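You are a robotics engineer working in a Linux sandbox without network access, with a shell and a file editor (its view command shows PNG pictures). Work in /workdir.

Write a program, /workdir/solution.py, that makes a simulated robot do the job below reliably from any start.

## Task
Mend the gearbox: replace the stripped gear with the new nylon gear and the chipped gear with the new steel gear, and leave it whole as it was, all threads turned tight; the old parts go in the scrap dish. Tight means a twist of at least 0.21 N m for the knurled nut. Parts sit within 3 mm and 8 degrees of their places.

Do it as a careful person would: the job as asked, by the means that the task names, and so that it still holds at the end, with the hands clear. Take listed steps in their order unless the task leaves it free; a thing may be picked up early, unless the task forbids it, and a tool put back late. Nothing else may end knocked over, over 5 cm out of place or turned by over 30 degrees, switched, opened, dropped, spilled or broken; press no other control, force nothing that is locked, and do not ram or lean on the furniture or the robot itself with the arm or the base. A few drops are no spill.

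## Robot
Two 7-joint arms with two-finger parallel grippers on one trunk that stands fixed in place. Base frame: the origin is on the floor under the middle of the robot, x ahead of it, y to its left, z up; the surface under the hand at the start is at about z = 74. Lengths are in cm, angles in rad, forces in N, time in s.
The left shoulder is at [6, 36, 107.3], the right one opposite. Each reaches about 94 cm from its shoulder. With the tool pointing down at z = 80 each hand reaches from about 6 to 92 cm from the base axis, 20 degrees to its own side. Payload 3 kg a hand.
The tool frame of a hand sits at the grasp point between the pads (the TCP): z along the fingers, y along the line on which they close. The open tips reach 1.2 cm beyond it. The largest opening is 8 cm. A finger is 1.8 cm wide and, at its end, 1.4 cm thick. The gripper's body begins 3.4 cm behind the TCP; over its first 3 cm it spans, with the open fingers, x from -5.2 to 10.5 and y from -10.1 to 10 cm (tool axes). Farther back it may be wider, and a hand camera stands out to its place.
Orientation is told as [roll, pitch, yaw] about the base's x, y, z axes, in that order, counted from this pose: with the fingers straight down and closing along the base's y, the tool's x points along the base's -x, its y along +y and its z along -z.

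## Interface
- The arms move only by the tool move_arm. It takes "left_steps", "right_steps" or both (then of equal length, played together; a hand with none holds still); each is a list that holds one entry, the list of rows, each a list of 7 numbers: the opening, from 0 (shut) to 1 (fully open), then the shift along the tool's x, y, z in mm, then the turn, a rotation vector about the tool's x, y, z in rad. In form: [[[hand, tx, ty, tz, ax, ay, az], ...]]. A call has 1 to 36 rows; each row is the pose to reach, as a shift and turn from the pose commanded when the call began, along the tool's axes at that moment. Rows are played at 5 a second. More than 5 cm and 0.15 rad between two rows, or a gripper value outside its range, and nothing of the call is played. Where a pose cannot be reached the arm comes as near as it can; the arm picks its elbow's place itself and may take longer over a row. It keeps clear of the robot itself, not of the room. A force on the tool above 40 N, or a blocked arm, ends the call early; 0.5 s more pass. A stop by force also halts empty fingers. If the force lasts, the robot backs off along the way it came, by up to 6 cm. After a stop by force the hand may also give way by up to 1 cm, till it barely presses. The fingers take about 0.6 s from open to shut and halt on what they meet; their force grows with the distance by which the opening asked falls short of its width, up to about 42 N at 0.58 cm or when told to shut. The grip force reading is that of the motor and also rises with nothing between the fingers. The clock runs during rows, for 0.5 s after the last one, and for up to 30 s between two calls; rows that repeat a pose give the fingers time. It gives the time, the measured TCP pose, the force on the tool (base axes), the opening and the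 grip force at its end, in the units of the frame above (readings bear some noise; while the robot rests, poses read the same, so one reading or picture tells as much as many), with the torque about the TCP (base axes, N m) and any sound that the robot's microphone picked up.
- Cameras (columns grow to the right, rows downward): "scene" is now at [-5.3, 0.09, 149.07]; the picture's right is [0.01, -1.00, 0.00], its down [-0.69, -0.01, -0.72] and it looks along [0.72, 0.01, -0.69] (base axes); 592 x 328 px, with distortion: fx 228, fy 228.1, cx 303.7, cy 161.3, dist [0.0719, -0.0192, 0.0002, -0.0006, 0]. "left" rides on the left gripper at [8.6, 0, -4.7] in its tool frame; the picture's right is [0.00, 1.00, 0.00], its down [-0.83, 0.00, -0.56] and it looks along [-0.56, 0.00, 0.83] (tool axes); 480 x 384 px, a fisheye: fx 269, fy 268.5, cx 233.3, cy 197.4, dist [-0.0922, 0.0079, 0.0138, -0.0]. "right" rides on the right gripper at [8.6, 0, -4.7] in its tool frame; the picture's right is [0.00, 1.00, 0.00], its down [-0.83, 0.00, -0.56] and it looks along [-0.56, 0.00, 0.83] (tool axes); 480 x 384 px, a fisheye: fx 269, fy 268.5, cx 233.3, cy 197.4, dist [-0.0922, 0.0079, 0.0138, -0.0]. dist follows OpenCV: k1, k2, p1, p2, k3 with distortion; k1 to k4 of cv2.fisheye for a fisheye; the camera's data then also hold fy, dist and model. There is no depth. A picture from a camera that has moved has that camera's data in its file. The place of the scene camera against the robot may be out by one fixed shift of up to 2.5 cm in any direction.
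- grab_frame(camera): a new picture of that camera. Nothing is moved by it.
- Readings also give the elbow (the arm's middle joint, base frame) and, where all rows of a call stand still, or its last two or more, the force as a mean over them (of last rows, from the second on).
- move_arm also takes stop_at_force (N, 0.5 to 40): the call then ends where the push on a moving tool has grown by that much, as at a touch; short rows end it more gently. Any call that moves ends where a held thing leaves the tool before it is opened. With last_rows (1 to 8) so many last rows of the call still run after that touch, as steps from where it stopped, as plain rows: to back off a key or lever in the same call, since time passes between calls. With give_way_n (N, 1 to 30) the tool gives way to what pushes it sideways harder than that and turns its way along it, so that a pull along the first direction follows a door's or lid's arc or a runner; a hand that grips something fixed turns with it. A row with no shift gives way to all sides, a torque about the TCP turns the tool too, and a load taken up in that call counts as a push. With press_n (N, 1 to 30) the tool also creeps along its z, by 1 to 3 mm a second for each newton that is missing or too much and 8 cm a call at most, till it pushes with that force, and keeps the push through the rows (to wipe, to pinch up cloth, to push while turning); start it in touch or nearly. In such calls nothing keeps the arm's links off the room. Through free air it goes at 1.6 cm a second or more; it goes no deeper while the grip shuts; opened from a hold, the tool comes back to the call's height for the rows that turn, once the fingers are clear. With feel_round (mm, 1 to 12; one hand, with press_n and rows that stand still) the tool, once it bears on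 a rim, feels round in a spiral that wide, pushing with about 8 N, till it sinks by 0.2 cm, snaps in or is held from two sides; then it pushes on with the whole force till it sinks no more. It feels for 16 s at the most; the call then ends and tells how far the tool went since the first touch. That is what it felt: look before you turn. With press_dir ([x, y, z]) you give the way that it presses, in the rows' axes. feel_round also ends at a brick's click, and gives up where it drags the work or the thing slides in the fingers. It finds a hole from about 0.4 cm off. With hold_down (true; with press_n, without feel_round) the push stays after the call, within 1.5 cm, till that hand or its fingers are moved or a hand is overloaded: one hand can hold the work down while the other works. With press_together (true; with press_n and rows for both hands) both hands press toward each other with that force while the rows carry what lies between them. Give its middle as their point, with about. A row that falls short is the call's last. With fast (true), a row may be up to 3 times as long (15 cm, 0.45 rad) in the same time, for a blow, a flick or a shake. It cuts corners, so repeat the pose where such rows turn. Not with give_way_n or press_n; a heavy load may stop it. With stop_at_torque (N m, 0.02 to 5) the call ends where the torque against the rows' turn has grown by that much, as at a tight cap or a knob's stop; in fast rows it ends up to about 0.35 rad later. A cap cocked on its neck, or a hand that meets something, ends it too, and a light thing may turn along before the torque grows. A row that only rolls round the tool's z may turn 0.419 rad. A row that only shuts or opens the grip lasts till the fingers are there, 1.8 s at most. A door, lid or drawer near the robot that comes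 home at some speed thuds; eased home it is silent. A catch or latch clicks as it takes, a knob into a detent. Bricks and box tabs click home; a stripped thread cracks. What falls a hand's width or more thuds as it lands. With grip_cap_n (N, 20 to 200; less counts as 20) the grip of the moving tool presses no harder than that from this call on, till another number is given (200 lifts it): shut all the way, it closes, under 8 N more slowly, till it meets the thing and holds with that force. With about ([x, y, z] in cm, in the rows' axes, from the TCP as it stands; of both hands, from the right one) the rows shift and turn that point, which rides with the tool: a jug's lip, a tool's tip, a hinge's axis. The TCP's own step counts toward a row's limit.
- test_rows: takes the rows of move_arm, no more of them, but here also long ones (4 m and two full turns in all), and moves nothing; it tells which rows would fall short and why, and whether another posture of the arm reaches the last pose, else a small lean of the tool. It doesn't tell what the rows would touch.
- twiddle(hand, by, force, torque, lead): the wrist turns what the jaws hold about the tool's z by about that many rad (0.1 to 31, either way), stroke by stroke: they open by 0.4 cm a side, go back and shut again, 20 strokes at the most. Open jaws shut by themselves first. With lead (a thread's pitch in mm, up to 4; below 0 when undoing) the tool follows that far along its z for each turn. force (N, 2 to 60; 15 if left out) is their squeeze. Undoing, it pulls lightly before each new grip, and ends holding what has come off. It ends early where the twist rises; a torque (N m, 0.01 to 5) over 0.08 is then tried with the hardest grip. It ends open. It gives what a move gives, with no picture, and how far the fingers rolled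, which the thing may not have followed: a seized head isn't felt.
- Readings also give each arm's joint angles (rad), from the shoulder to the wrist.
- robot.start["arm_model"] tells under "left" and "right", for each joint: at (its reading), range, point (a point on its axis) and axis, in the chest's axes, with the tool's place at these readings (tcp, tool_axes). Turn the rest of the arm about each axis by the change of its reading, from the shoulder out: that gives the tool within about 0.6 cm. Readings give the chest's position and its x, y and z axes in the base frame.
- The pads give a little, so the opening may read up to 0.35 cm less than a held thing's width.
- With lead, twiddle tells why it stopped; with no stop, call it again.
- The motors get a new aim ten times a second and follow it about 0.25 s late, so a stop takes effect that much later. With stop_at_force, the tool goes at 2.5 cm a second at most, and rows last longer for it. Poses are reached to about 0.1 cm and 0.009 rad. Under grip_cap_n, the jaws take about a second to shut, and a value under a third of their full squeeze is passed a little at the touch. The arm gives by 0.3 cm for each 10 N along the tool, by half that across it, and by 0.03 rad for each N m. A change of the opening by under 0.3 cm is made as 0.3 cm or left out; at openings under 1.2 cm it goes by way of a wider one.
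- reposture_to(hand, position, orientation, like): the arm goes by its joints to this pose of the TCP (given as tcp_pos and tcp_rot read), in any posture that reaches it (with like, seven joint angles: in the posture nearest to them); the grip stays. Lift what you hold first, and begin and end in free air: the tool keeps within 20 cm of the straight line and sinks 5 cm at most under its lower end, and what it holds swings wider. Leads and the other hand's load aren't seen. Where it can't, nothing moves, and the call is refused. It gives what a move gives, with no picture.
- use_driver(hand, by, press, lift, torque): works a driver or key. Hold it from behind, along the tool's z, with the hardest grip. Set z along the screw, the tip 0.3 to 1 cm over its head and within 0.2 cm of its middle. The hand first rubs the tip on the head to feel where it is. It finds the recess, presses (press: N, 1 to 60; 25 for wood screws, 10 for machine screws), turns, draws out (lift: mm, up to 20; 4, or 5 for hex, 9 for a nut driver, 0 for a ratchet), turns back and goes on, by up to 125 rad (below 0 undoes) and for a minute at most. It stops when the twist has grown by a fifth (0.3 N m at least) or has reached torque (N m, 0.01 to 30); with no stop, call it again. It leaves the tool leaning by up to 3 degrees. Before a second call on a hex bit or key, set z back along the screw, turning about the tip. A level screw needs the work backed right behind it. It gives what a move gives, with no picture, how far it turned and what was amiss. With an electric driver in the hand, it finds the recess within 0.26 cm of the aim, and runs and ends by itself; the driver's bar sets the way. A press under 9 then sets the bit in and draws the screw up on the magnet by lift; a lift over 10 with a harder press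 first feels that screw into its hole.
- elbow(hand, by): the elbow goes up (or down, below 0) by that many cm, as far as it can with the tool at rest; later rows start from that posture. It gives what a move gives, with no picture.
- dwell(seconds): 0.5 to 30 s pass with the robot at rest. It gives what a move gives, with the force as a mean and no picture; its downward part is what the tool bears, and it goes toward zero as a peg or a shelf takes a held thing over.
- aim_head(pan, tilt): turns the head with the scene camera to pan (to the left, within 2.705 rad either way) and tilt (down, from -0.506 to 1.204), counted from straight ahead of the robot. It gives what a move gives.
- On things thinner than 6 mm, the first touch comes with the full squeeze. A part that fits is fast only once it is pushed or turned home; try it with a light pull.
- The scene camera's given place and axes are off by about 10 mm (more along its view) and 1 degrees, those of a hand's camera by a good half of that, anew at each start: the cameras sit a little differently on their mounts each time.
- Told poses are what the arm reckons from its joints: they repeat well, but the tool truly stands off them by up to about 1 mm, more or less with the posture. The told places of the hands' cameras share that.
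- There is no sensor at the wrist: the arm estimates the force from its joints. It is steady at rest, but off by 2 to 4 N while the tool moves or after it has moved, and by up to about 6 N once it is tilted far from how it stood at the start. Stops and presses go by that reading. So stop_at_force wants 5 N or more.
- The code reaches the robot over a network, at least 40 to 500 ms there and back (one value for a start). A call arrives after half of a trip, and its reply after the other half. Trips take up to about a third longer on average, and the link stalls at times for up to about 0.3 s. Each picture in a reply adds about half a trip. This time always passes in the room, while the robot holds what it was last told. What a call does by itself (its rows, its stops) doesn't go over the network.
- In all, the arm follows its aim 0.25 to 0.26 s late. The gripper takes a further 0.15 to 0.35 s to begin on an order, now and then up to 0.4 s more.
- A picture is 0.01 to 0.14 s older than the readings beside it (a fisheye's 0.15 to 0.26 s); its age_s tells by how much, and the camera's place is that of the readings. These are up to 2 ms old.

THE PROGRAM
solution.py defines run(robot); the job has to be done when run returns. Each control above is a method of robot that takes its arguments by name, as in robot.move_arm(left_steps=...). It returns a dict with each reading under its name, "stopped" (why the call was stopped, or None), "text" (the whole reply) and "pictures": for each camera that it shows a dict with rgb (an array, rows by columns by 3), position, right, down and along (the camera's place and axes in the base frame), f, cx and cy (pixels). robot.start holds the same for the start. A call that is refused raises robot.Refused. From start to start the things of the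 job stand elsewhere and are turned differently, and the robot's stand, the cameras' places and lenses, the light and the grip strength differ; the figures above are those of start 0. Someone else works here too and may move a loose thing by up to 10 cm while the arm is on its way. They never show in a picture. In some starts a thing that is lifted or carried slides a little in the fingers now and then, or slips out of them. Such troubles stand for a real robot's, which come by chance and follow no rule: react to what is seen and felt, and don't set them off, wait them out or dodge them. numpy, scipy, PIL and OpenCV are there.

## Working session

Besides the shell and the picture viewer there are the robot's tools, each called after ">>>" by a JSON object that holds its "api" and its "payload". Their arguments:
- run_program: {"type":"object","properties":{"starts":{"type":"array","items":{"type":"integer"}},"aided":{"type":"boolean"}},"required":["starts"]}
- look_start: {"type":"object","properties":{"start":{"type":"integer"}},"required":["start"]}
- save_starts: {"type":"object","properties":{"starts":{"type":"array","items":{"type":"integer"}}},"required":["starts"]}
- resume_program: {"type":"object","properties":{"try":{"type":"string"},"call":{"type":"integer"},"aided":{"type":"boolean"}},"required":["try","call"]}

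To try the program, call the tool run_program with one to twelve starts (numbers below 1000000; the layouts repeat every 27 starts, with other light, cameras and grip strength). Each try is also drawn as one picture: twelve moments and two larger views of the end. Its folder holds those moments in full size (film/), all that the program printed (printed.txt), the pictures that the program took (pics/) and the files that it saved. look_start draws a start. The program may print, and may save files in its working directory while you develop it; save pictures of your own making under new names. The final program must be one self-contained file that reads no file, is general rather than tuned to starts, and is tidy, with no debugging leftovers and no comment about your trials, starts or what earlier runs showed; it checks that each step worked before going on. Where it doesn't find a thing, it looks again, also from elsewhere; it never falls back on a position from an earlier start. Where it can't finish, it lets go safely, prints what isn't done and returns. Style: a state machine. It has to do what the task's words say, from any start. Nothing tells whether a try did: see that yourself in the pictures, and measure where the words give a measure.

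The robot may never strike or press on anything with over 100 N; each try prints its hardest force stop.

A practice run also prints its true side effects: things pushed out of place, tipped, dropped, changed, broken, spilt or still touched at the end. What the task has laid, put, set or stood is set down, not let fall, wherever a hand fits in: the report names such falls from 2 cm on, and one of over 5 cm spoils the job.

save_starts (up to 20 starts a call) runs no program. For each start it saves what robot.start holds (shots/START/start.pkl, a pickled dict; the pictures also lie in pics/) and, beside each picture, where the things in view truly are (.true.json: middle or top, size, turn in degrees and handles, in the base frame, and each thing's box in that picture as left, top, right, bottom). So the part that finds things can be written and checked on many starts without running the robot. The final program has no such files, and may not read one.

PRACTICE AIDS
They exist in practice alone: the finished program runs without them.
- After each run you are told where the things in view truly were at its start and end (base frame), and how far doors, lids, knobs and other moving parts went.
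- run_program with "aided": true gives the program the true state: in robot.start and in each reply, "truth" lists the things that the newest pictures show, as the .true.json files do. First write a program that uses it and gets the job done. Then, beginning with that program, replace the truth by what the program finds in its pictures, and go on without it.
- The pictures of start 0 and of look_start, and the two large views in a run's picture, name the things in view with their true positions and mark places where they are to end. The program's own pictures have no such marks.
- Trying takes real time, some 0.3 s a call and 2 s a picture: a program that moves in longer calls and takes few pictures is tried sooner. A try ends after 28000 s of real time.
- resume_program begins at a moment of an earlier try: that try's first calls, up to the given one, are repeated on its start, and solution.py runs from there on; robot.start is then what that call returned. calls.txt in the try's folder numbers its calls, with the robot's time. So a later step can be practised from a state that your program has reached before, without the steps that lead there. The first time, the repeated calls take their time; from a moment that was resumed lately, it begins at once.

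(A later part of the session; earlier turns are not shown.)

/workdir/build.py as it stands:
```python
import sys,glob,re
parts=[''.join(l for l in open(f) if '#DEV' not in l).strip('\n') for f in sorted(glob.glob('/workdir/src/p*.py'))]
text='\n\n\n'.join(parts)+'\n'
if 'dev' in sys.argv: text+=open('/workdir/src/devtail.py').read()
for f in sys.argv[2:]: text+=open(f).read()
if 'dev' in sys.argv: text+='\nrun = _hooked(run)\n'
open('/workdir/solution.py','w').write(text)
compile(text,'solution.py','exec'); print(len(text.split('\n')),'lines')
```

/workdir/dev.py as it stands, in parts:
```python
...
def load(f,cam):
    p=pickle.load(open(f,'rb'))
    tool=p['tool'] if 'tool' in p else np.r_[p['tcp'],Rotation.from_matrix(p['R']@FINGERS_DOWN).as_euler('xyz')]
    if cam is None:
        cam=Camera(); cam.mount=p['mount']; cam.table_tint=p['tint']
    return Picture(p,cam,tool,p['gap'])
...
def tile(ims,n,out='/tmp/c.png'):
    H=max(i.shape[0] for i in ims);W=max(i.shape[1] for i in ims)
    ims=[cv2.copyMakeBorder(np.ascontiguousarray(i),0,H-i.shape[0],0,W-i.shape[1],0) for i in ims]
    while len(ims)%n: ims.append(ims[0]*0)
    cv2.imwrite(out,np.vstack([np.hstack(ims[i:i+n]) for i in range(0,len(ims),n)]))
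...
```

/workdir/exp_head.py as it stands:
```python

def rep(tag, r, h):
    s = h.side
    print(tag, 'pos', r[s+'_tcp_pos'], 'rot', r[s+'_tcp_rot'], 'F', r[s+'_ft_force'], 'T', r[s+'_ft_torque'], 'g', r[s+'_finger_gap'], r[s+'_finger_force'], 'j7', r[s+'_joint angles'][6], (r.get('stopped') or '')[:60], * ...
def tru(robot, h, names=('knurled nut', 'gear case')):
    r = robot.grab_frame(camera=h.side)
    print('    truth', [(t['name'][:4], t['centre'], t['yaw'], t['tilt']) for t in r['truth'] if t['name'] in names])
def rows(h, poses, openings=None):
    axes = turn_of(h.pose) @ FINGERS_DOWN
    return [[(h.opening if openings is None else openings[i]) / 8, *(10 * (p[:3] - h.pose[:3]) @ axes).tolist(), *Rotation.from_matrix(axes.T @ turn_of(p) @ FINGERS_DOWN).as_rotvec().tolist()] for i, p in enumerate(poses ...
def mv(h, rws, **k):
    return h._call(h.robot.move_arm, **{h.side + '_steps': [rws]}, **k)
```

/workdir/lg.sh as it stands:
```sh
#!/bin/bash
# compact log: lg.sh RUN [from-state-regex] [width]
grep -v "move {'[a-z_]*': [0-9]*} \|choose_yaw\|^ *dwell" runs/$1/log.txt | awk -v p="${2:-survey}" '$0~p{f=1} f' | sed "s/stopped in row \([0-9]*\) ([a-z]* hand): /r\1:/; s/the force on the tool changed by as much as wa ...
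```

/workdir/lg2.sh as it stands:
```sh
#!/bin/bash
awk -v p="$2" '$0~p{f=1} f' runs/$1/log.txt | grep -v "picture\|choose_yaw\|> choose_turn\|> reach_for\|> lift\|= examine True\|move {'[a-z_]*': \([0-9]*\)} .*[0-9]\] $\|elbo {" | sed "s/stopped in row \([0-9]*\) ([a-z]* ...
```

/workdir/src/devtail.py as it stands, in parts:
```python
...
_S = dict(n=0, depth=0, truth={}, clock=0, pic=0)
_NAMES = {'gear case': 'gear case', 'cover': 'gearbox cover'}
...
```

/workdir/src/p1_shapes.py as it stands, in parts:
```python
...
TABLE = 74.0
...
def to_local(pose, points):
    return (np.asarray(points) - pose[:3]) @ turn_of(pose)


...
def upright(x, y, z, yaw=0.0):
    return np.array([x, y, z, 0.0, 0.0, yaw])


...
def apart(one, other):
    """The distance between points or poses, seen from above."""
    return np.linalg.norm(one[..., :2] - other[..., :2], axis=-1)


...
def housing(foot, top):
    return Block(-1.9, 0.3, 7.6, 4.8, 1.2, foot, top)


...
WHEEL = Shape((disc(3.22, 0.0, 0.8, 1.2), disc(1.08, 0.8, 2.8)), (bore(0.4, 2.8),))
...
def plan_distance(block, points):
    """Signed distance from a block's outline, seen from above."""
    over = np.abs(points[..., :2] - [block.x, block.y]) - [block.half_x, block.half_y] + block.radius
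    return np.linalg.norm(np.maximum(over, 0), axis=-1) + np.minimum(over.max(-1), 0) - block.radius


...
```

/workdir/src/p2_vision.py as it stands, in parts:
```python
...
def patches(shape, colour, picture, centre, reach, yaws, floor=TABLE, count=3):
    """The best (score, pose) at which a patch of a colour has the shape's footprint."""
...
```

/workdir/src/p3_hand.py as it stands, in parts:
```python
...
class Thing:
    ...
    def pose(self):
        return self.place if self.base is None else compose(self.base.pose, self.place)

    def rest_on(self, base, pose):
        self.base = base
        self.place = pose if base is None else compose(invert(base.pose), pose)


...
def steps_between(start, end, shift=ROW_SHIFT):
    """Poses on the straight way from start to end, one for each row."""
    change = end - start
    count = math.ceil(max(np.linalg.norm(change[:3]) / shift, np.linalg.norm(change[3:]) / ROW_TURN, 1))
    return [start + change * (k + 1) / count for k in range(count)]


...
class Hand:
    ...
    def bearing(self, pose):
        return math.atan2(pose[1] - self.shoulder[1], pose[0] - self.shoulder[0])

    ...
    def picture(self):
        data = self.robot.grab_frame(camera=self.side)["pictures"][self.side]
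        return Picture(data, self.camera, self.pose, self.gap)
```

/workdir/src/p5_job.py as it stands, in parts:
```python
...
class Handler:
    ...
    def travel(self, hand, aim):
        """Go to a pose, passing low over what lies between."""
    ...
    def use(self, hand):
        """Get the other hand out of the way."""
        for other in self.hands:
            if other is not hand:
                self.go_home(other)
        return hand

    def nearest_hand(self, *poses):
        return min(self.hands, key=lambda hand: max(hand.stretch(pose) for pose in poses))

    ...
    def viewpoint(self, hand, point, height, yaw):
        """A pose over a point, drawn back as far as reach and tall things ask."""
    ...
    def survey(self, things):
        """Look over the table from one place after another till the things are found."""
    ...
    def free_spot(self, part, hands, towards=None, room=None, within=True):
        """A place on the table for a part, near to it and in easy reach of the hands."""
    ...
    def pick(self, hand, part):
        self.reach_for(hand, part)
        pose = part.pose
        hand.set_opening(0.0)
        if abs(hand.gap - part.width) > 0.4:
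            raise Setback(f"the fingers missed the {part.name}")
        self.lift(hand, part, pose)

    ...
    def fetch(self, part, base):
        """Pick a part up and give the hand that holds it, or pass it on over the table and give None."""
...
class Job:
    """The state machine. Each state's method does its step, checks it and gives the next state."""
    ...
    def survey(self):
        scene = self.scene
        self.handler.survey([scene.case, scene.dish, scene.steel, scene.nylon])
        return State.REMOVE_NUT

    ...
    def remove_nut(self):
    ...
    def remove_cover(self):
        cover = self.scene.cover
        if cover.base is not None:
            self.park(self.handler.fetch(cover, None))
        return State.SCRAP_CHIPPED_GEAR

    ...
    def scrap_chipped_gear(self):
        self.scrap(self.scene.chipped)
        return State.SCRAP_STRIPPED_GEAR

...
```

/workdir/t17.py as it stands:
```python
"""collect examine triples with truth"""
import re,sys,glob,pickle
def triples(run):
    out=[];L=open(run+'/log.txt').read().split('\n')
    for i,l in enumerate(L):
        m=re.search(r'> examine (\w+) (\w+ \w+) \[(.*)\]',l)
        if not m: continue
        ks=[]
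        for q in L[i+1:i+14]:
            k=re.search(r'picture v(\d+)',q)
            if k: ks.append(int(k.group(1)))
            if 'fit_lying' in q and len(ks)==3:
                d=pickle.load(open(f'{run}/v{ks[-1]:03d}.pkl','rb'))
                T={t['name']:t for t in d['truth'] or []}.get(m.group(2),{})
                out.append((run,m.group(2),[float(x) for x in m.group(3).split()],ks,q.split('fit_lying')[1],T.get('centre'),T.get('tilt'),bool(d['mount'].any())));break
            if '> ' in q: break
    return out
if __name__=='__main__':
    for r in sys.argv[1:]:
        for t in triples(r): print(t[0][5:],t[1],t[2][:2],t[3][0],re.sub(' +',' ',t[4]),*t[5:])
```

>>> {"api": "run_program", "payload": {"starts": [19,4,6,8,15,20,24,25,26,0], "aided": true}}

```text
start 19: the program ran to its end; ended at 1040 s after 546 calls; force stops 0; side effects: none; picture: runs/034_start19/film.png
truly, at the start (base frame, cm): gear case middle [75.4, -3.4, 79.6], turned -75.0 degrees; nylon gear middle [57.8, 12.5, 75.9], turned -54.0 degrees; steel gear middle [62.0, 24.0, 75.4], turned -90.0 degrees; gearbox cover middle [76.4, -9.0, 81.2], turned -75.0 degrees; knurled nut middle [76.6, -11.0, 84.7], turned -75.0 degrees; scrap top [55.9, -1.0, 74.4], turned 104.0 degrees; scrap dish middle [55.9, -1.0, 75.1], turned 104.0 degrees
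truly, at the end (base frame, cm): gear case middle [75.5, -3.5, 79.6], turned -76.0 degrees; nylon gear middle [75.5, -6.8, 78.9], turned -36.0 degrees; steel gear middle [76.6, -11.1, 80.1], turned -113.0 degrees; gearbox cover middle [76.4, -9.2, 81.2], turned -76.0 degrees; knurled nut middle [76.5, -11.1, 84.7], turned -30.0 degrees; stripped gear middle [59.5, -2.5, 76.3], turned -104.0 degrees; chipped gear middle [52.8, -1.8, 75.8], turned -102.0 degrees; scrap top [55.9, -1.0, 74.4], turned 104.0 degrees
FIT_COVER: the cover slipped out of the fingers
The nut has taken a twist of 0.41 N m.
The gearbox is mended.

start 4: the program ran to its end; ended at 864 s after 468 calls; force stops 0; side effects: none; picture: runs/034_start4/film.png
truly, at the start (base frame, cm): gear case middle [68.2, -9.1, 79.6], turned -67.0 degrees; nylon gear middle [51.6, 9.7, 75.9], turned -81.0 degrees; steel gear middle [75.4, 25.0, 75.4], turned -99.0 degrees; gearbox cover middle [70.0, -14.5, 81.2], turned -67.0 degrees; knurled nut middle [70.5, -16.4, 84.7], turned -67.0 degrees; scrap top [68.0, -33.0, 74.4], turned -90.0 degrees; scrap dish middle [68.0, -33.0, 75.1], turned -90.0 degrees
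truly, at the end (base frame, cm): gear case middle [68.2, -9.0, 79.6], turned -67.0 degrees; nylon gear middle [68.7, -12.2, 78.9], turned -141.0 degrees; steel gear middle [70.5, -16.3, 80.1], turned -85.0 degrees; gearbox cover middle [70.0, -14.5, 81.2], turned -67.0 degrees; knurled nut middle [70.4, -16.4, 84.7], turned -16.0 degrees; stripped gear middle [71.1, -35.4, 76.3], turned -52.0 degrees; chipped gear middle [64.7, -32.9, 75.8], turned -44.0 degrees; scrap top [68.0, -33.0, 74.4], turned -90.0 degrees; scrap dish middle [68.0, -33.0, 75.1], turned -90.0 degrees
SCRAP_CHIPPED_GEAR: the chipped gear slipped out of the fingers
FIT_STEEL_GEAR: the steel gear slipped out of the fingers
The nut has taken a twist of 0.31 N m.
The gearbox is mended.

start 6: the program ran to its end; ended at 1056 s after 605 calls; force stops 0; side effects: none; picture: runs/034_start6/film.png
truly, at the start (base frame, cm): gear case middle [74.1, 35.1, 79.6], turned -72.0 degrees; nylon gear middle [58.9, 26.7, 75.9], turned -78.0 degrees; steel gear middle [64.9, 38.8, 75.4], turned -69.0 degrees; gearbox cover middle [75.4, 29.5, 81.2], turned -72.0 degrees; knurled nut middle [75.7, 27.6, 84.7], turned -72.0 degrees; scrap top [70.4, 4.1, 74.4], turned -86.0 degrees; scrap dish middle [70.4, 4.1, 75.1], turned -86.0 degrees
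truly, at the end (base frame, cm): gear case middle [74.1, 35.1, 79.6], turned -73.0 degrees; gearbox cover middle [75.3, 29.5, 81.2], turned -72.0 degrees; knurled nut middle [75.6, 27.6, 84.7], turned -22.0 degrees; stripped gear middle [73.5, 6.6, 76.3], turned -79.0 degrees; chipped gear middle [67.2, 3.8, 75.8], turned -77.0 degrees; scrap top [70.4, 4.1, 74.4], turned -86.0 degrees
FIT_NYLON_GEAR: the nylon gear slipped out of the fingers
The nut has taken a twist of 0.38 N m.
The gearbox is mended.

start 8: the program ran to its end; ended at 1170 s after 687 calls; force stops 0; side effects: none; picture: runs/034_start8/film.png
truly, at the start (base frame, cm): gear case middle [64.0, -4.9, 79.6], turned -99.0 degrees; nylon gear middle [78.4, 10.7, 75.9], turned -66.0 degrees; steel gear middle [80.5, 19.6, 75.4], turned -102.0 degrees; gearbox cover middle [62.6, -10.5, 81.2], turned -99.0 degrees; knurled nut middle [62.0, -12.3, 84.7], turned -99.0 degrees; scrap top [73.0, -28.0, 74.4], turned -90.0 degrees; scrap dish middle [73.0, -28.0, 75.1], turned -90.0 degrees; leaflet middle [96.9, 8.9, 87.3], turned -87.0 degrees
truly, at the end (base frame, cm): gear case middle [64.0, -5.0, 79.6], turned -99.0 degrees; nylon gear middle [62.7, -8.0, 78.9], turned -25.0 degrees; steel gear middle [62.0, -12.3, 80.1], turned -147.0 degrees; gearbox cover middle [62.6, -10.5, 81.2], turned -99.0 degrees; knurled nut middle [62.0, -12.4, 84.7], turned 57.0 degrees; stripped gear middle [76.1, -30.2, 76.3], turned -134.0 degrees; chipped gear middle [69.7, -28.0, 75.8], turned -131.0 degrees; scrap top [73.0, -28.0, 74.4], turned -90.0 degrees
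REMOVE_NUT: something is in the way under the knurled nut
REMOVE_NUT: the knurled nut slipped out of the fingers
FIT_NYLON_GEAR: the fingers missed the nylon gear
START_NUT: the knurled nut slipped out of the fingers
START_NUT: the knurled nut slipped out of the fingers
The nut has taken a twist of 0.30 N m.
The gearbox is mended.

start 15: the program ran to its end; ended at 1021 s after 595 calls; force stops 0; side effects: none; picture: runs/034_start15/film.png
truly, at the start (base frame, cm): gear case middle [69.3, 28.3, 79.6], turned -85.0 degrees; nylon gear middle [57.4, 25.4, 75.9], turned -128.0 degrees; steel gear middle [63.7, 34.5, 75.4], turned -88.0 degrees; gearbox cover middle [69.3, 22.5, 81.2], turned -85.0 degrees; knurled nut middle [69.2, 20.6, 84.7], turned -85.0 degrees; scrap top [64.3, -3.3, 74.4], turned -137.0 degrees; scrap dish middle [64.3, -3.3, 75.1], turned -137.0 degrees
truly, at the end (base frame, cm): gear case middle [69.2, 28.3, 79.6], turned -86.0 degrees; gearbox cover middle [69.1, 22.6, 81.2], turned -86.0 degrees; knurled nut middle [68.9, 20.6, 84.7], turned -29.0 degrees; stripped gear middle [65.4, -7.7, 76.3], turned -84.0 degrees; chipped gear middle [62.6, -1.5, 75.8], turned -85.0 degrees; scrap top [64.3, -3.3, 74.4], turned -137.0 degrees
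The nut has taken a twist of 0.26 N m.
The gearbox is mended.

start 20: the program ran to its end; ended at 788 s after 431 calls; force stops 0; side effects: none; picture: runs/034_start20/film.png
truly, at the start (base frame, cm): gear case middle [68.5, 25.1, 79.6], turned -99.0 degrees; nylon gear middle [46.9, 27.6, 75.9], turned -87.0 degrees; steel gear middle [66.0, 44.7, 75.4], turned -104.0 degrees; gearbox cover middle [67.1, 19.5, 81.2], turned -99.0 degrees; knurled nut middle [66.5, 17.7, 84.7], turned -99.0 degrees; scrap top [63.0, -18.0, 74.4], turned -90.0 degrees; scrap dish middle [63.0, -18.0, 75.1], turned -90.0 degrees
truly, at the end (base frame, cm): gear case middle [68.5, 25.0, 79.6], turned -100.0 degrees; gearbox cover middle [67.0, 19.4, 81.2], turned -100.0 degrees; knurled nut middle [66.3, 17.6, 84.7], turned -52.0 degrees; stripped gear middle [66.0, -15.8, 76.3], turned -92.0 degrees; chipped gear middle [59.7, -18.0, 75.8], turned -98.0 degrees; scrap top [63.0, -18.0, 74.4], turned -90.0 degrees; scrap dish middle [63.0, -18.0, 75.1], turned -90.0 degrees
The nut has taken a twist of 0.30 N m.
The gearbox is mended.

start 24: the program ran to its end; ended at 894 s after 530 calls; force stops 0; side effects: none; picture: runs/034_start24/film.png
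truly, at the start (base frame, cm): gear case middle [60.9, -12.8, 79.6], turned -38.0 degrees; nylon gear middle [49.6, 11.3, 75.9], turned -70.0 degrees; steel gear middle [56.5, 23.3, 75.4], turned -90.0 degrees; gearbox cover middle [65.2, -16.7, 81.2], turned -38.0 degrees; knurled nut middle [66.5, -18.1, 84.7], turned -38.0 degrees; scrap top [63.0, -33.0, 74.4], turned -90.0 degrees; scrap dish middle [63.0, -33.0, 75.1], turned -90.0 degrees; leaflet middle [86.1, 2.8, 87.3], turned -90.0 degrees
truly, at the end (base frame, cm): gear case middle [60.9, -12.9, 79.6], turned -38.0 degrees; nylon gear middle [62.9, -15.5, 78.9], turned -102.0 degrees; steel gear middle [66.3, -18.3, 80.1], turned 164.0 degrees; gearbox cover middle [65.1, -16.8, 81.2], turned -38.0 degrees; knurled nut middle [66.4, -18.3, 84.7], turned 12.0 degrees; stripped gear middle [66.2, -35.3, 76.3], turned -46.0 degrees; chipped gear middle [59.9, -33.0, 75.8], turned -46.0 degrees; scrap top [63.0, -33.0, 74.4], turned -90.0 degrees; scrap dish middle [63.0, -33.0, 75.1], turned -90.0 degrees
The nut has taken a twist of 0.35 N m.
The gearbox is mended.

start 25: the program ran to its end; ended at 913 s after 461 calls; force stops 0; side effects: none; picture: runs/034_start25/film.png
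truly, at the start (base frame, cm): gear case middle [80.7, -0.5, 79.6], turned -121.0 degrees; nylon gear middle [68.3, 25.5, 75.9], turned -85.0 degrees; steel gear middle [78.6, 33.9, 75.4], turned -100.0 degrees; gearbox cover middle [77.3, -5.1, 81.2], turned -121.0 degrees; knurled nut middle [76.0, -6.6, 84.7], turned -121.0 degrees; scrap top [73.0, -28.0, 74.4], turned -90.0 degrees; scrap dish middle [73.0, -28.0, 75.1], turned -90.0 degrees
truly, at the end (base frame, cm): gear case middle [80.6, -0.5, 79.6], turned -121.0 degrees; nylon gear middle [78.3, -2.7, 78.9], turned -128.0 degrees; steel gear middle [76.0, -6.6, 80.1], turned -153.0 degrees; gearbox cover middle [77.3, -5.1, 81.2], turned -121.0 degrees; knurled nut middle [76.0, -6.6, 84.7], turned -69.0 degrees; stripped gear middle [76.4, -30.2, 76.3], turned -141.0 degrees; chipped gear middle [69.8, -27.9, 75.8], turned -137.0 degrees; scrap top [73.0, -28.0, 74.4], turned -90.0 degrees
The nut has taken a twist of 0.35 N m.
The gearbox is mended.

start 26: the program ran to its end; ended at 1095 s after 544 calls; force stops 0; side effects: none; picture: runs/034_start26/film.png
truly, at the start (base frame, cm): gear case middle [70.1, 21.8, 79.6], turned -91.0 degrees; nylon gear middle [58.3, 26.5, 75.9], turned -73.0 degrees; steel gear middle [61.0, 35.1, 75.4], turned -77.0 degrees; gearbox cover middle [69.5, 16.1, 81.2], turned -91.0 degrees; knurled nut middle [69.2, 14.2, 84.7], turned -91.0 degrees; scrap top [60.2, -6.6, 74.4], turned -174.0 degrees; scrap dish middle [60.2, -6.6, 75.1], turned -174.0 degrees; leaflet middle [93.6, 6.1, 87.3], turned -101.0 degrees
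truly, at the end (base frame, cm): gear case middle [70.1, 21.8, 79.6], turned -91.0 degrees; nylon gear middle [58.3, 26.5, 75.9], turned -73.0 degrees; steel gear middle [61.0, 35.1, 75.4], turned -77.0 degrees; gearbox cover middle [44.0, 23.0, 76.6], turned -91.0 degrees; knurled nut middle [55.1, 13.9, 74.9], turned -22.0 degrees; stripped gear middle [69.3, 18.7, 78.9], turned -91.0 degrees; chipped gear middle [69.1, -3.4, 75.8], turned 17.0 degrees; scrap top [57.5, -10.5, 74.4], turned -170.0 degrees; scrap dish middle [57.5, -10.5, 75.1], turned -170.0 degrees
SCRAP_CHIPPED_GEAR: the chipped gear slipped out of the fingers
SCRAP_CHIPPED_GEAR: can't find the chipped gear
SCRAP_CHIPPED_GEAR: can't find the chipped gear
SCRAP_CHIPPED_GEAR: can't find the chipped gear
SCRAP_CHIPPED_GEAR: can't find the chipped gear
SCRAP_CHIPPED_GEAR: can't find the chipped gear
Not done: SCRAP_CHIPPED_GEAR, SCRAP_STRIPPED_GEAR, FIT_NYLON_GEAR, FIT_STEEL_GEAR, FIT_COVER, START_NUT, TIGHTEN_NUT, INSPECT

start 0: the program ran to its end; ended at 931 s after 473 calls; force stops 0; side effects: none; picture: runs/034_start0/film.png
truly, at the start (base frame, cm): gear case middle [76.2, 20.3, 79.6], turned -73.0 degrees; nylon gear middle [61.9, 13.2, 75.9], turned -80.0 degrees; steel gear middle [70.5, 39.1, 75.4], turned -95.0 degrees; gearbox cover middle [77.5, 14.6, 81.2], turned -73.0 degrees; knurled nut middle [77.8, 12.7, 84.7], turned -73.0 degrees; scrap top [68.0, -23.0, 74.4], turned -90.0 degrees; scrap dish middle [68.0, -23.0, 75.1], turned -90.0 degrees
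truly, at the end (base frame, cm): gear case middle [76.0, 20.0, 79.6], turned -79.0 degrees; gearbox cover middle [76.7, 14.3, 81.2], turned -79.0 degrees; knurled nut middle [76.8, 12.3, 84.7], turned -28.0 degrees; stripped gear middle [71.4, -25.0, 76.3], turned -119.0 degrees; chipped gear middle [65.0, -22.7, 75.8], turned -111.0 degrees; scrap top [68.0, -23.0, 74.4], turned -90.0 degrees; scrap dish middle [68.0, -23.0, 75.1], turned -90.0 degrees
FIT_NYLON_GEAR: the fingers missed the nylon gear
The nut has taken a twist of 0.48 N m.
The gearbox is mended.
```

```bash
cd /workdir && for r in 19 4 6 8 26; do echo "== $r"; grep -B1 "slipped out" runs/034_start$r/log.txt | grep -v "^--" | sed 's/ \+/ /g; s/; the commanded.*//; s/F \[.*g / g /; s/stopped in//' | cut -c1-200; done; ./lg2.sh 034_start26 "slipped" 200 | head -40
```

```text
== 19
 #249 532.0 move {'right_steps': 14} [73.22, -31.97, 86.46] [0.004, -0.001, 0.232]  g left the tool
 SETBACK the cover slipped out of the fingers
== 4
 #141 299.4 move {'right_steps': 23, 'stop_at_force': 25} [70.49, -16.27, 87.55] [0.0, 0.0, -0.225]  g left the tool
 SETBACK the chipped gear slipped out of the fingers
 #228 445.6 move {'left_steps': 13} [60.07, 8.94, 84.7] [0.008, 0.0, -0.81]  g left the tool
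 SETBACK the steel gear slipped out of the fingers
== 6
 #183 384.8 move {'left_steps': 11} [62.83, 26.98, 83.84] [0.002, 0.0, -0.214]  g left the tool
 SETBACK the nylon gear slipped out of the fingers
== 8
 #116 252.8 move {'right_steps': 5} [48.0, -7.02, 79.9] [-0.005, 0.002, 0.339]  g left the tool
 SETBACK the knurled nut slipped out of the fingers
 #275 531.9 move {'right_steps': 11} [55.16, -9.75, 86.82] [0.0, 0.003, 0.374]  g left the tool
 SETBACK the knurled nut slipped out of the fingers
 #321 623.4 move {'right_steps': 13} [55.6, -21.51, 84.83] [-0.005, 0.005, 0.255]  g left the tool
 SETBACK the knurled nut slipped out of the fingers
== 26
 #141 301.9 move {'left_steps': 12} [65.03, 5.2, 87.83] [-0.002, 0.003, -0.677]  g left the tool
 SETBACK the chipped gear slipped out of the fingers
 SETBACK the chipped gear slipped out of the fingers
 > find_astray chipped gear
 > examine left chipped gear [76.51 17.96 74. 0. 0. 0. ]
 = fit_lying 0.14 [74.95 19.63 77.34 2.06 0. -1.69]
 = examine False
 > examine left chipped gear [86.51 8.21 74. 0. 0. 0. ]
 = fit_lying 0.13 [85.53 8.23 76.86 2.82 0. -2.76]
 = examine False
 > examine left chipped gear [75.01 10.71 74. 0. 0. 0. ]
 = fit_lying 0.11 [74.95 12.38 77.04 2.1 0. -1.68]
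 = examine False
 > examine left chipped gear [75.26 16.21 74. 0. 0. 0. ]
 = fit_lying 0.14 [74.9 17.83 77.26 2.09 0. -1.68]
 = examine False
 > examine left chipped gear [83.51 -6.54 74. 0. 0. 0. ]
 = fit_lying 0.16 [81.32 -5.27 75.59 0.59 0. 1.43]
 = examine False
 > examine left chipped gear [86.01 5.71 74. 0. 0. 0. ]
 = fit_lying 0.13 [84.8 6.07 76.96 2.01 0. -1.73]
 = examine False
 > look_round left chipped gear
 = spot False chipped gear on None [65.01 5.21 74. 0. 0. -1.61] ERR [-4.09 8.61 2.3 ] tilt 2.41 sup [0.06] 
 = spot False chipped gear on None [65.01 5.21 74. 0. 0. -1.61] ERR [-4.09 8.61 2.3 ] tilt 2.41 sup [0.04] 
 = spot False chipped gear on None [65.01 5.21 74. 0. 0. -1.61] ERR [-4.09 8.61 2.3 ] tilt 2.41 sup [0.05] 
 > survey
 = spot False chipped gear on None [65.01 5.21 74. 0. 0. -1.61] ERR [-4.09 8.61 2.3 ] tilt 2.41 sup [0.08, 0.06, 0.11, 0.15] 
 = spot False chipped gear on None [65.01 5.21 74. 0. 0. -1.61] ERR [-4.09 8.61 2.3 ] tilt 2.41 sup [0.04, 0.05, 0.07, 0.14] 
 = spot False chipped gear on None [65.01 5.21 74. 0. 0. -1.61] ERR [-4.09 8.61 2.3 ] tilt 2.41 sup [0.13, 0.05, 0.1, 0.14] 
 = spot False chipped gear on None [65.01 5.21 74. 0. 0. -1.61] ERR [-4.09 8.61 2.3 ] tilt 2.41 sup [0.05, 0.08, 0.05, 0.15] 
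 SETBACK can't find the chipped gear
 > find_astray chipped gear
 > examine left chipped gear [76.26 17.96 74. 0. 0. 0. ]
 = fit_lying 0.14 [74.93 18.31 76.72 2.06 0. -1.71]
 = examine False
 > examine left chipped gear [86.51 8.71 74. 0. 0. 0. ]
 = fit_lying 0.14 [85.6 9.91 77.45 2.28 0. -1.79]
 = examine False
 > examine left chipped gear [75.01 10.71 74. 0. 0. 0. ]
 = fit_lying 0.12 [74.92 12.39 77.18 2.11 0. -1.7 ]
 = examine False
```

```bash
cd /workdir && ./lg.sh 034_start8 "> lift right knurled" 200 | head -42; python3 t17.py runs/034*
```

```text
 > lift right knurled nut [ 62.03 -12.33 85.18 0. 0. -1.72]
 #110 picture v011 right
 #111 244.5 move {5, 'force': 25} [62.05, -12.37, 88.09] [-0.003, -0.002, 1.843] F [0.1, 0.6, -0.4] Tz -0.05 g 2.86 32.4 E [27, -33, 132] 
 = free_spot [48. -7. 74. 0. 0. -1.72]
 > set_down right [48. -7. 74. 0. 0. -1.72] None
 #113 picture v012 right
 = measure_grip None knurled nut on right [47.95 -7.03 77.02 -0. 0. 3.07] ERR [0.05 0.07 0.62] tilt 0.00 sup [0.13] [ 0.03 0. -1.38 -0. -0. 2.72]
 #115 251.5 move {7, 'force': 6} [47.99, -7.0, 76.01] [-0.002, -0.005, 0.341] F [0.2, -0.1, 1.2] Tz -0.02 g 2.86 32.0 E [26, -25, 131] r4:force
 SETBACK something is in the way under the knurled nut
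 > remove_nut
 = free_spot [48. -7. 74. 0. 0. 3.06]
 > set_down right [48. -7. 74. 0. 0. 3.06] None
 SETBACK the knurled nut slipped out of the fingers
 > find_astray knurled nut
 #120 picture v013 right
 > examine right knurled nut [48.03 -7.02 74. 0. 0. 0. ]
 #122 picture v014 right
 #124 picture v015 right
 #126 picture v016 right
 = fit_lying 0.79 [48.04 -6.96 73.97 0.03 0. -0.65]
 = examine True
 > remove_nut
 = remove_nut State.REMOVE_COVER
 > remove_cover
 > pick right cover
 > reach_for right cover
 > look_at right gear case -0.12530631340279985
 #128 picture v017 right
 = track True gear case on None [ 61.98 -12.34 74. 0. 0. -1.73] ERR [-0.04 -0. 0. ] tilt 0.00 yaw 0.000 sup [0.8] 
 #131 279.6 move {8, 'force': 8} [62.04, -12.38, 83.49] [-0.002, 0.002, -0.126] F [0.2, 1.4, 0.2] Tz -0.08 g 4.85 0.2 E [27, -28, 130] 
 > lift right cover [ 61.98 -12.34 78.6 0. 0. -1.73]
 #133 picture v018 right
 #134 287.1 move {24, 'force': 25} [62.01, -12.38, 90.45] [-0.004, 0.003, -0.126] F [0.3, 0.8, -4.3] Tz -0.12 g 3.58 31.9 E [25, -29, 133] 
 = free_spot [ 47.41 -27.83 74. 0. 0. -1.73]
 > set_down right [ 47.41 -27.83 74. 0. 0. -1.73] None
 #136 picture v019 right
 = measure_grip None cover on right [ 47.51 -27.81 76.94 -0. 0. -1.73] ERR [-0. 0.01 0.04] tilt 0.00 yaw 0.002 sup [0.77] [-0.04 0. -4.87 0. 0. -1.6 ]
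 #138 294.2 move {7, 'force': 6} [47.49, -27.84, 78.88] [-0.002, 0.001, -0.124] F [-1.1, 0.0, -2.6] Tz -0.05 g 3.58 32.1 E [23, -33, 135] r6:force
 = remove_cover State.SCRAP_CHIPPED_GEAR
 > scrap_chipped_gear
 > pick right chipped gear
 > reach_for right chipped gear
034_start26 chipped gear [76.51, 17.96] 19  0.14 [74.95 19.63 77.34 2.06 0. -1.69] [69.1, -3.4, 75.8] 138 True
034_start26 chipped gear [86.51, 8.21] 22  0.13 [85.53 8.23 76.86 2.82 0. -2.76] [69.1, -3.4, 75.8] 138 True
034_start26 chipped gear [75.01, 10.71] 25  0.11 [74.95 12.38 77.04 2.1 0. -1.68] [69.1, -3.4, 75.8] 138 True
034_start26 chipped gear [75.26, 16.21] 30  0.14 [74.9 17.83 77.26 2.09 0. -1.68] [69.1, -3.4, 75.8] 138 True
034_start26 chipped gear [83.51, -6.54] 33  0.16 [81.32 -5.27 75.59 0.59 0. 1.43] [69.1, -3.4, 75.8] 138 True
034_start26 chipped gear [86.01, 5.71] 36  0.13 [84.8 6.07 76.96 2.01 0. -1.73] [69.1, -3.4, 75.8] 138 True
034_start26 chipped gear [76.26, 17.96] 59  0.14 [74.93 18.31 76.72 2.06 0. -1.71] [69.1, -3.4, 75.8] 138 True
034_start26 chipped gear [86.51, 8.71] 62  0.14 [85.6 9.91 77.45 2.28 0. -1.79] [69.1, -3.4, 75.8] 138 True
034_start26 chipped gear [75.01, 10.71] 65  0.12 [74.92 12.39 77.18 2.11 0. -1.7 ] [69.1, -3.4, 75.8] 138 True
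034_start26 chipped gear [75.51, 15.96] 70  0.16 [74.68 17.72 77.55 1.88 0. -1.73] [69.1, -3.4, 75.8] 138 True
034_start26 chipped gear [83.51, -6.54] 73  0.16 [81.45 -6.26 75.34 0.56 0. 1.59] [69.1, -3.4, 75.8] 138 True
034_start26 chipped gear [85.51, 3.46] 76  0.13 [84.86 5.35 76.94 2.32 0. -0.61] [69.1, -3.4, 75.8] 138 True
034_start26 chipped gear [76.51, 17.96] 99  0.14 [74.94 19.62 77.37 2.06 0. -1.68] [69.1, -3.4, 75.8] 138 True
034_start26 chipped gear [86.51, 8.71] 102  0.14 [85.75 10.06 77.31 2.27 0. -1.79] [69.1, -3.4, 75.8] 138 True
034_start26 chipped gear [75.01, 10.71] 105  0.12 [74.86 12.42 77.37 2.11 0. -1.71] [69.1, -3.4, 75.8] 138 True
034_start26 chipped gear [75.26, 16.21] 110  0.14 [74.39 17.69 77.66 2.12 0. -1.48] [69.1, -3.4, 75.8] 138 True
034_start26 chipped gear [83.51, -6.54] 113  0.17 [81.35 -5.81 75.48 0.58 0. 1.5 ] [69.1, -3.4, 75.8] 138 True
034_start26 chipped gear [86.26, 6.96] 116  0.13 [85.47 7.72 77.07 2.25 0. -1.8 ] [69.1, -3.4, 75.8] 138 True
034_start26 chipped gear [76.51, 17.46] 139  0.15 [74.96 19.15 77.2 2.05 0. -1.7 ] [69.1, -3.4, 75.8] 138 True
034_start26 chipped gear [86.51, 8.21] 142  0.14 [85.74 9.76 77.22 2.27 0. -1.77] [69.1, -3.4, 75.8] 138 True
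034_start26 chipped gear [86.01, 5.71] 145  0.13 [85.18 5.97 76.66 2.01 0. -1.71] [69.1, -3.4, 75.8] 138 True
034_start26 chipped gear [75.26, 15.96] 150  0.14 [74.39 17.71 77.67 2.11 0. -1.47] [69.1, -3.4, 75.8] 138 True
034_start26 chipped gear [83.51, -6.54] 153  0.16 [81.21 -5.62 75.61 0.6 0. 1.43] [69.1, -3.4, 75.8] 138 True
034_start26 chipped gear [86.01, 5.71] 156  0.13 [85.19 6.04 76.66 2.02 0. -1.68] [69.1, -3.4, 75.8] 138 True
034_start26 chipped gear [76.51, 17.21] 179  0.15 [74.95 18.91 77.18 2.06 0. -1.69] [69.1, -3.4, 75.8] 138 True
034_start26 chipped gear [86.51, 9.21] 182  0.14 [84.89 7.94 77.18 2.82 0. -2.41] [69.1, -3.4, 75.8] 138 True
034_start26 chipped gear [86.26, 6.71] 185  0.12 [84.88 7.43 76.9 2.56 0. -2.56] [69.1, -3.4, 75.8] 138 True
034_start26 chipped gear [83.51, -6.54] 190  0.16 [81.4 -5.36 75.52 0.59 0. 1.43] [69.1, -3.4, 75.8] 138 True
034_start26 chipped gear [75.51, 15.96] 193  0.16 [74.97 17.79 77.33 2.09 0. -1.7 ] [69.1, -3.4, 75.8] 138 True
034_start26 chipped gear [86.26, 6.71] 196  0.13 [84.59 7.54 77.11 2.57 0. -2.54] [69.1, -3.4, 75.8] 138 True
034_start4 steel gear [62.33, 10.96] 46  0.57 [62.26 11.04 73.99 0.01 0. -1.92] [62.2, 11.0, 75.4] 0 True
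034_start6 nylon gear [60.54, 27.0] 32  0.54 [60.54 26.99 74. 0. 0. -0.98] [60.5, 27.0, 75.9] 0 True
034_start8 knurled nut [48.03, -7.02] 14  0.79 [48.04 -6.96 73.97 0.03 0. -0.65] [48.0, -7.0, 74.9] 0 True
034_start8 knurled nut [50.13, -8.76] 59  0.53 [51.29 -8.64 75.54 1.6 0. -1.59] [50.4, -8.6, 75.5] 90 True
034_start8 knurled nut [48.97, -30.96] 63  0.83 [ 48.93 -30.98 73.97 0.03 0. -1.15] [48.9, -31.0, 74.9] 0 True
034_start8 knurled nut [53.39, -24.51] 70  0.83 [ 53.46 -24.57 73.95 0.03 0. -1.27] [53.4, -24.6, 74.9] 0 True
```

```bash
cd /workdir && python3 - <<'E'
from dev import *
ims=[]
for r,k in (('034_start26',18),('034_start26',28),('034_start8',11),('034_start8',12)):
    v=load(f'runs/{r}/v{k:03d}.pkl',None); print(k,v.tool)
    ims.append(v.lens['rgb'][::-1,::-1,::-1])
    if '26' in r:
        ims.append(np.dstack([v.colours['blue'],v.colours['grey'],v.colours['gold']])[::-1,::-1]*255*v.valid[::-1,::-1,None])
        print([(round(s,2),q[:2]) for s,q in patches(WHEEL,'grey',v,np.array([65,5.]),22,[0.],count=8)])
tile([i.astype(np.uint8) for i in ims],3)
E
```

```text
18 [65.04   5.18  93.08  -0.002  0.    -0.483]
[(0.38, array([76.5, 18. ])), (0.31, array([86.5 ,  8.25])), (0.31, array([75.  , 10.75])), (0.3, array([86.  ,  5.75])), (0.3, array([83.25, -7.  ])), (0.3, array([85.25,  2.5 ])), (0.29, array([83.75, -4.5 ])), (0.29, array([84.75,  0.  ]))]
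28 [64.94   5.15  93.16   0.004  0.     0.319]
[(0.41, array([58.5, 26. ])), (0.38, array([67.25, 11.25])), (0.35, array([47.5 , 18.25])), (0.33, array([76.5, 18. ])), (0.31, array([67. , 14.5])), (0.29, array([86.25,  7.5 ])), (0.29, array([85.25,  2.75])), (0.29, array([83. , -7.5]))]
11 [ 62.02  -12.37   86.56   -0.003  -0.002   1.843]
12 [47.91  -7.04  78.4   -0.002 -0.005  0.349]
```

View /tmp/c.png

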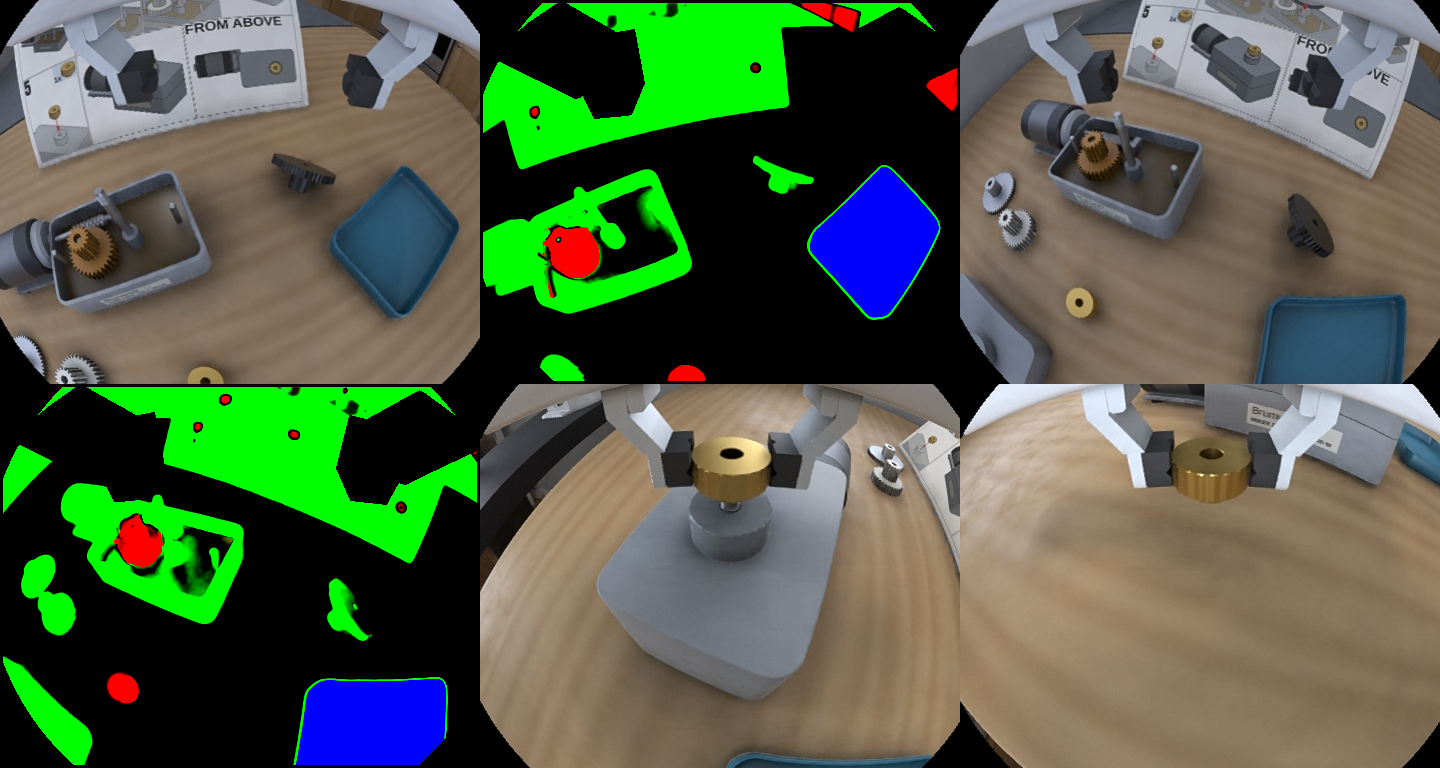

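```bash
cd /workdir && cat > e9.py <<'E'

def run(robot):
    """Practice: open the fingers while a part is carried away from its pin, and see how it lands."""
    job = Job(robot); H = job.handler; sc = job.scene
    rng = np.random.default_rng(int(robot.start['left_tcp_pos'][0] * 100))
    job.survey()
    def drop(hand):
        part = hand.load; start = hand.pose.copy()
        goal = H.free_spot(part, [hand]) if part in (sc.nut, sc.cover) else sc.dish.pose
        aim = upright(*goal[:2], TABLE + 8, hand.pose[5]); d = rng.uniform(1.0, 7.0)
        got = []
        f = hand.follow; hand.follow = lambda w, shift=3: got.extend(w); H.travel(hand, aim); hand.follow = f
        poses = [hand.pose]
        for w in got:
            if np.abs(w - poses[-1]).max() > 0.001: poses += steps_between(poses[-1], w, 3.0)
        poses = poses[1:]
        k = max(0, next(i for i, p in enumerate(poses) if apart(p, start) > d) - 2)
        poses = poses[:k + 5]
        hand.load = None
        mv(hand, rows(hand, poses, [0.0 if i < k else hand.gap + 1 for i in range(len(poses))]))
        hand.opening = 8.0; part.rest_on(None, upright(*hand.pose[:2], TABLE, part.pose[5] if 0 else 0)); robot.dwell(seconds=2)
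        ks = []
        for turn in (0.0, 0.9, -0.9):
            H.travel(hand, H.viewpoint(hand, sc.case.pose, 22.0, hand.bearing(sc.case.pose) + turn)); hand.picture(); ks.append(_S['pic'])
        t = _S['truth'].get(_NAMES.get(part.name, part.name))
        loc = to_local(sc.case.pose, np.array(t['centre'], float))
        print('DROP', part.name, 'd %.1f' % d, 'dir', to_local(sc.case.pose, goal[:3])[:2].round(0), 'at', loc.round(1), 'tilt', t['tilt'], ks[0])
        return loc, t
    which = [sc.cover, sc.chipped, sc.stripped][int(robot.start['left_tcp_pos'][1] * 100) % 3]
    job.remove_nut()
    if which is sc.cover:
        drop(H.fetch(sc.cover, None)); return
    job.remove_cover()
    if which is sc.chipped:
        hand = H.use(H.nearest_hand(sc.case.pose)); H.pick(hand, sc.chipped); loc, t = drop(hand)
        if plan_distance(housing(0, 1), loc) < 1: return
        sc.chipped.rest_on(None, upright(*t['centre'][:2], TABLE))
    else: job.scrap_chipped_gear()
    hand = H.use(H.nearest_hand(sc.case.pose)); H.pick(hand, sc.stripped); drop(hand)
E
python3 build.py dev exp_head.py e9.py
```

```text
1745 lines
```

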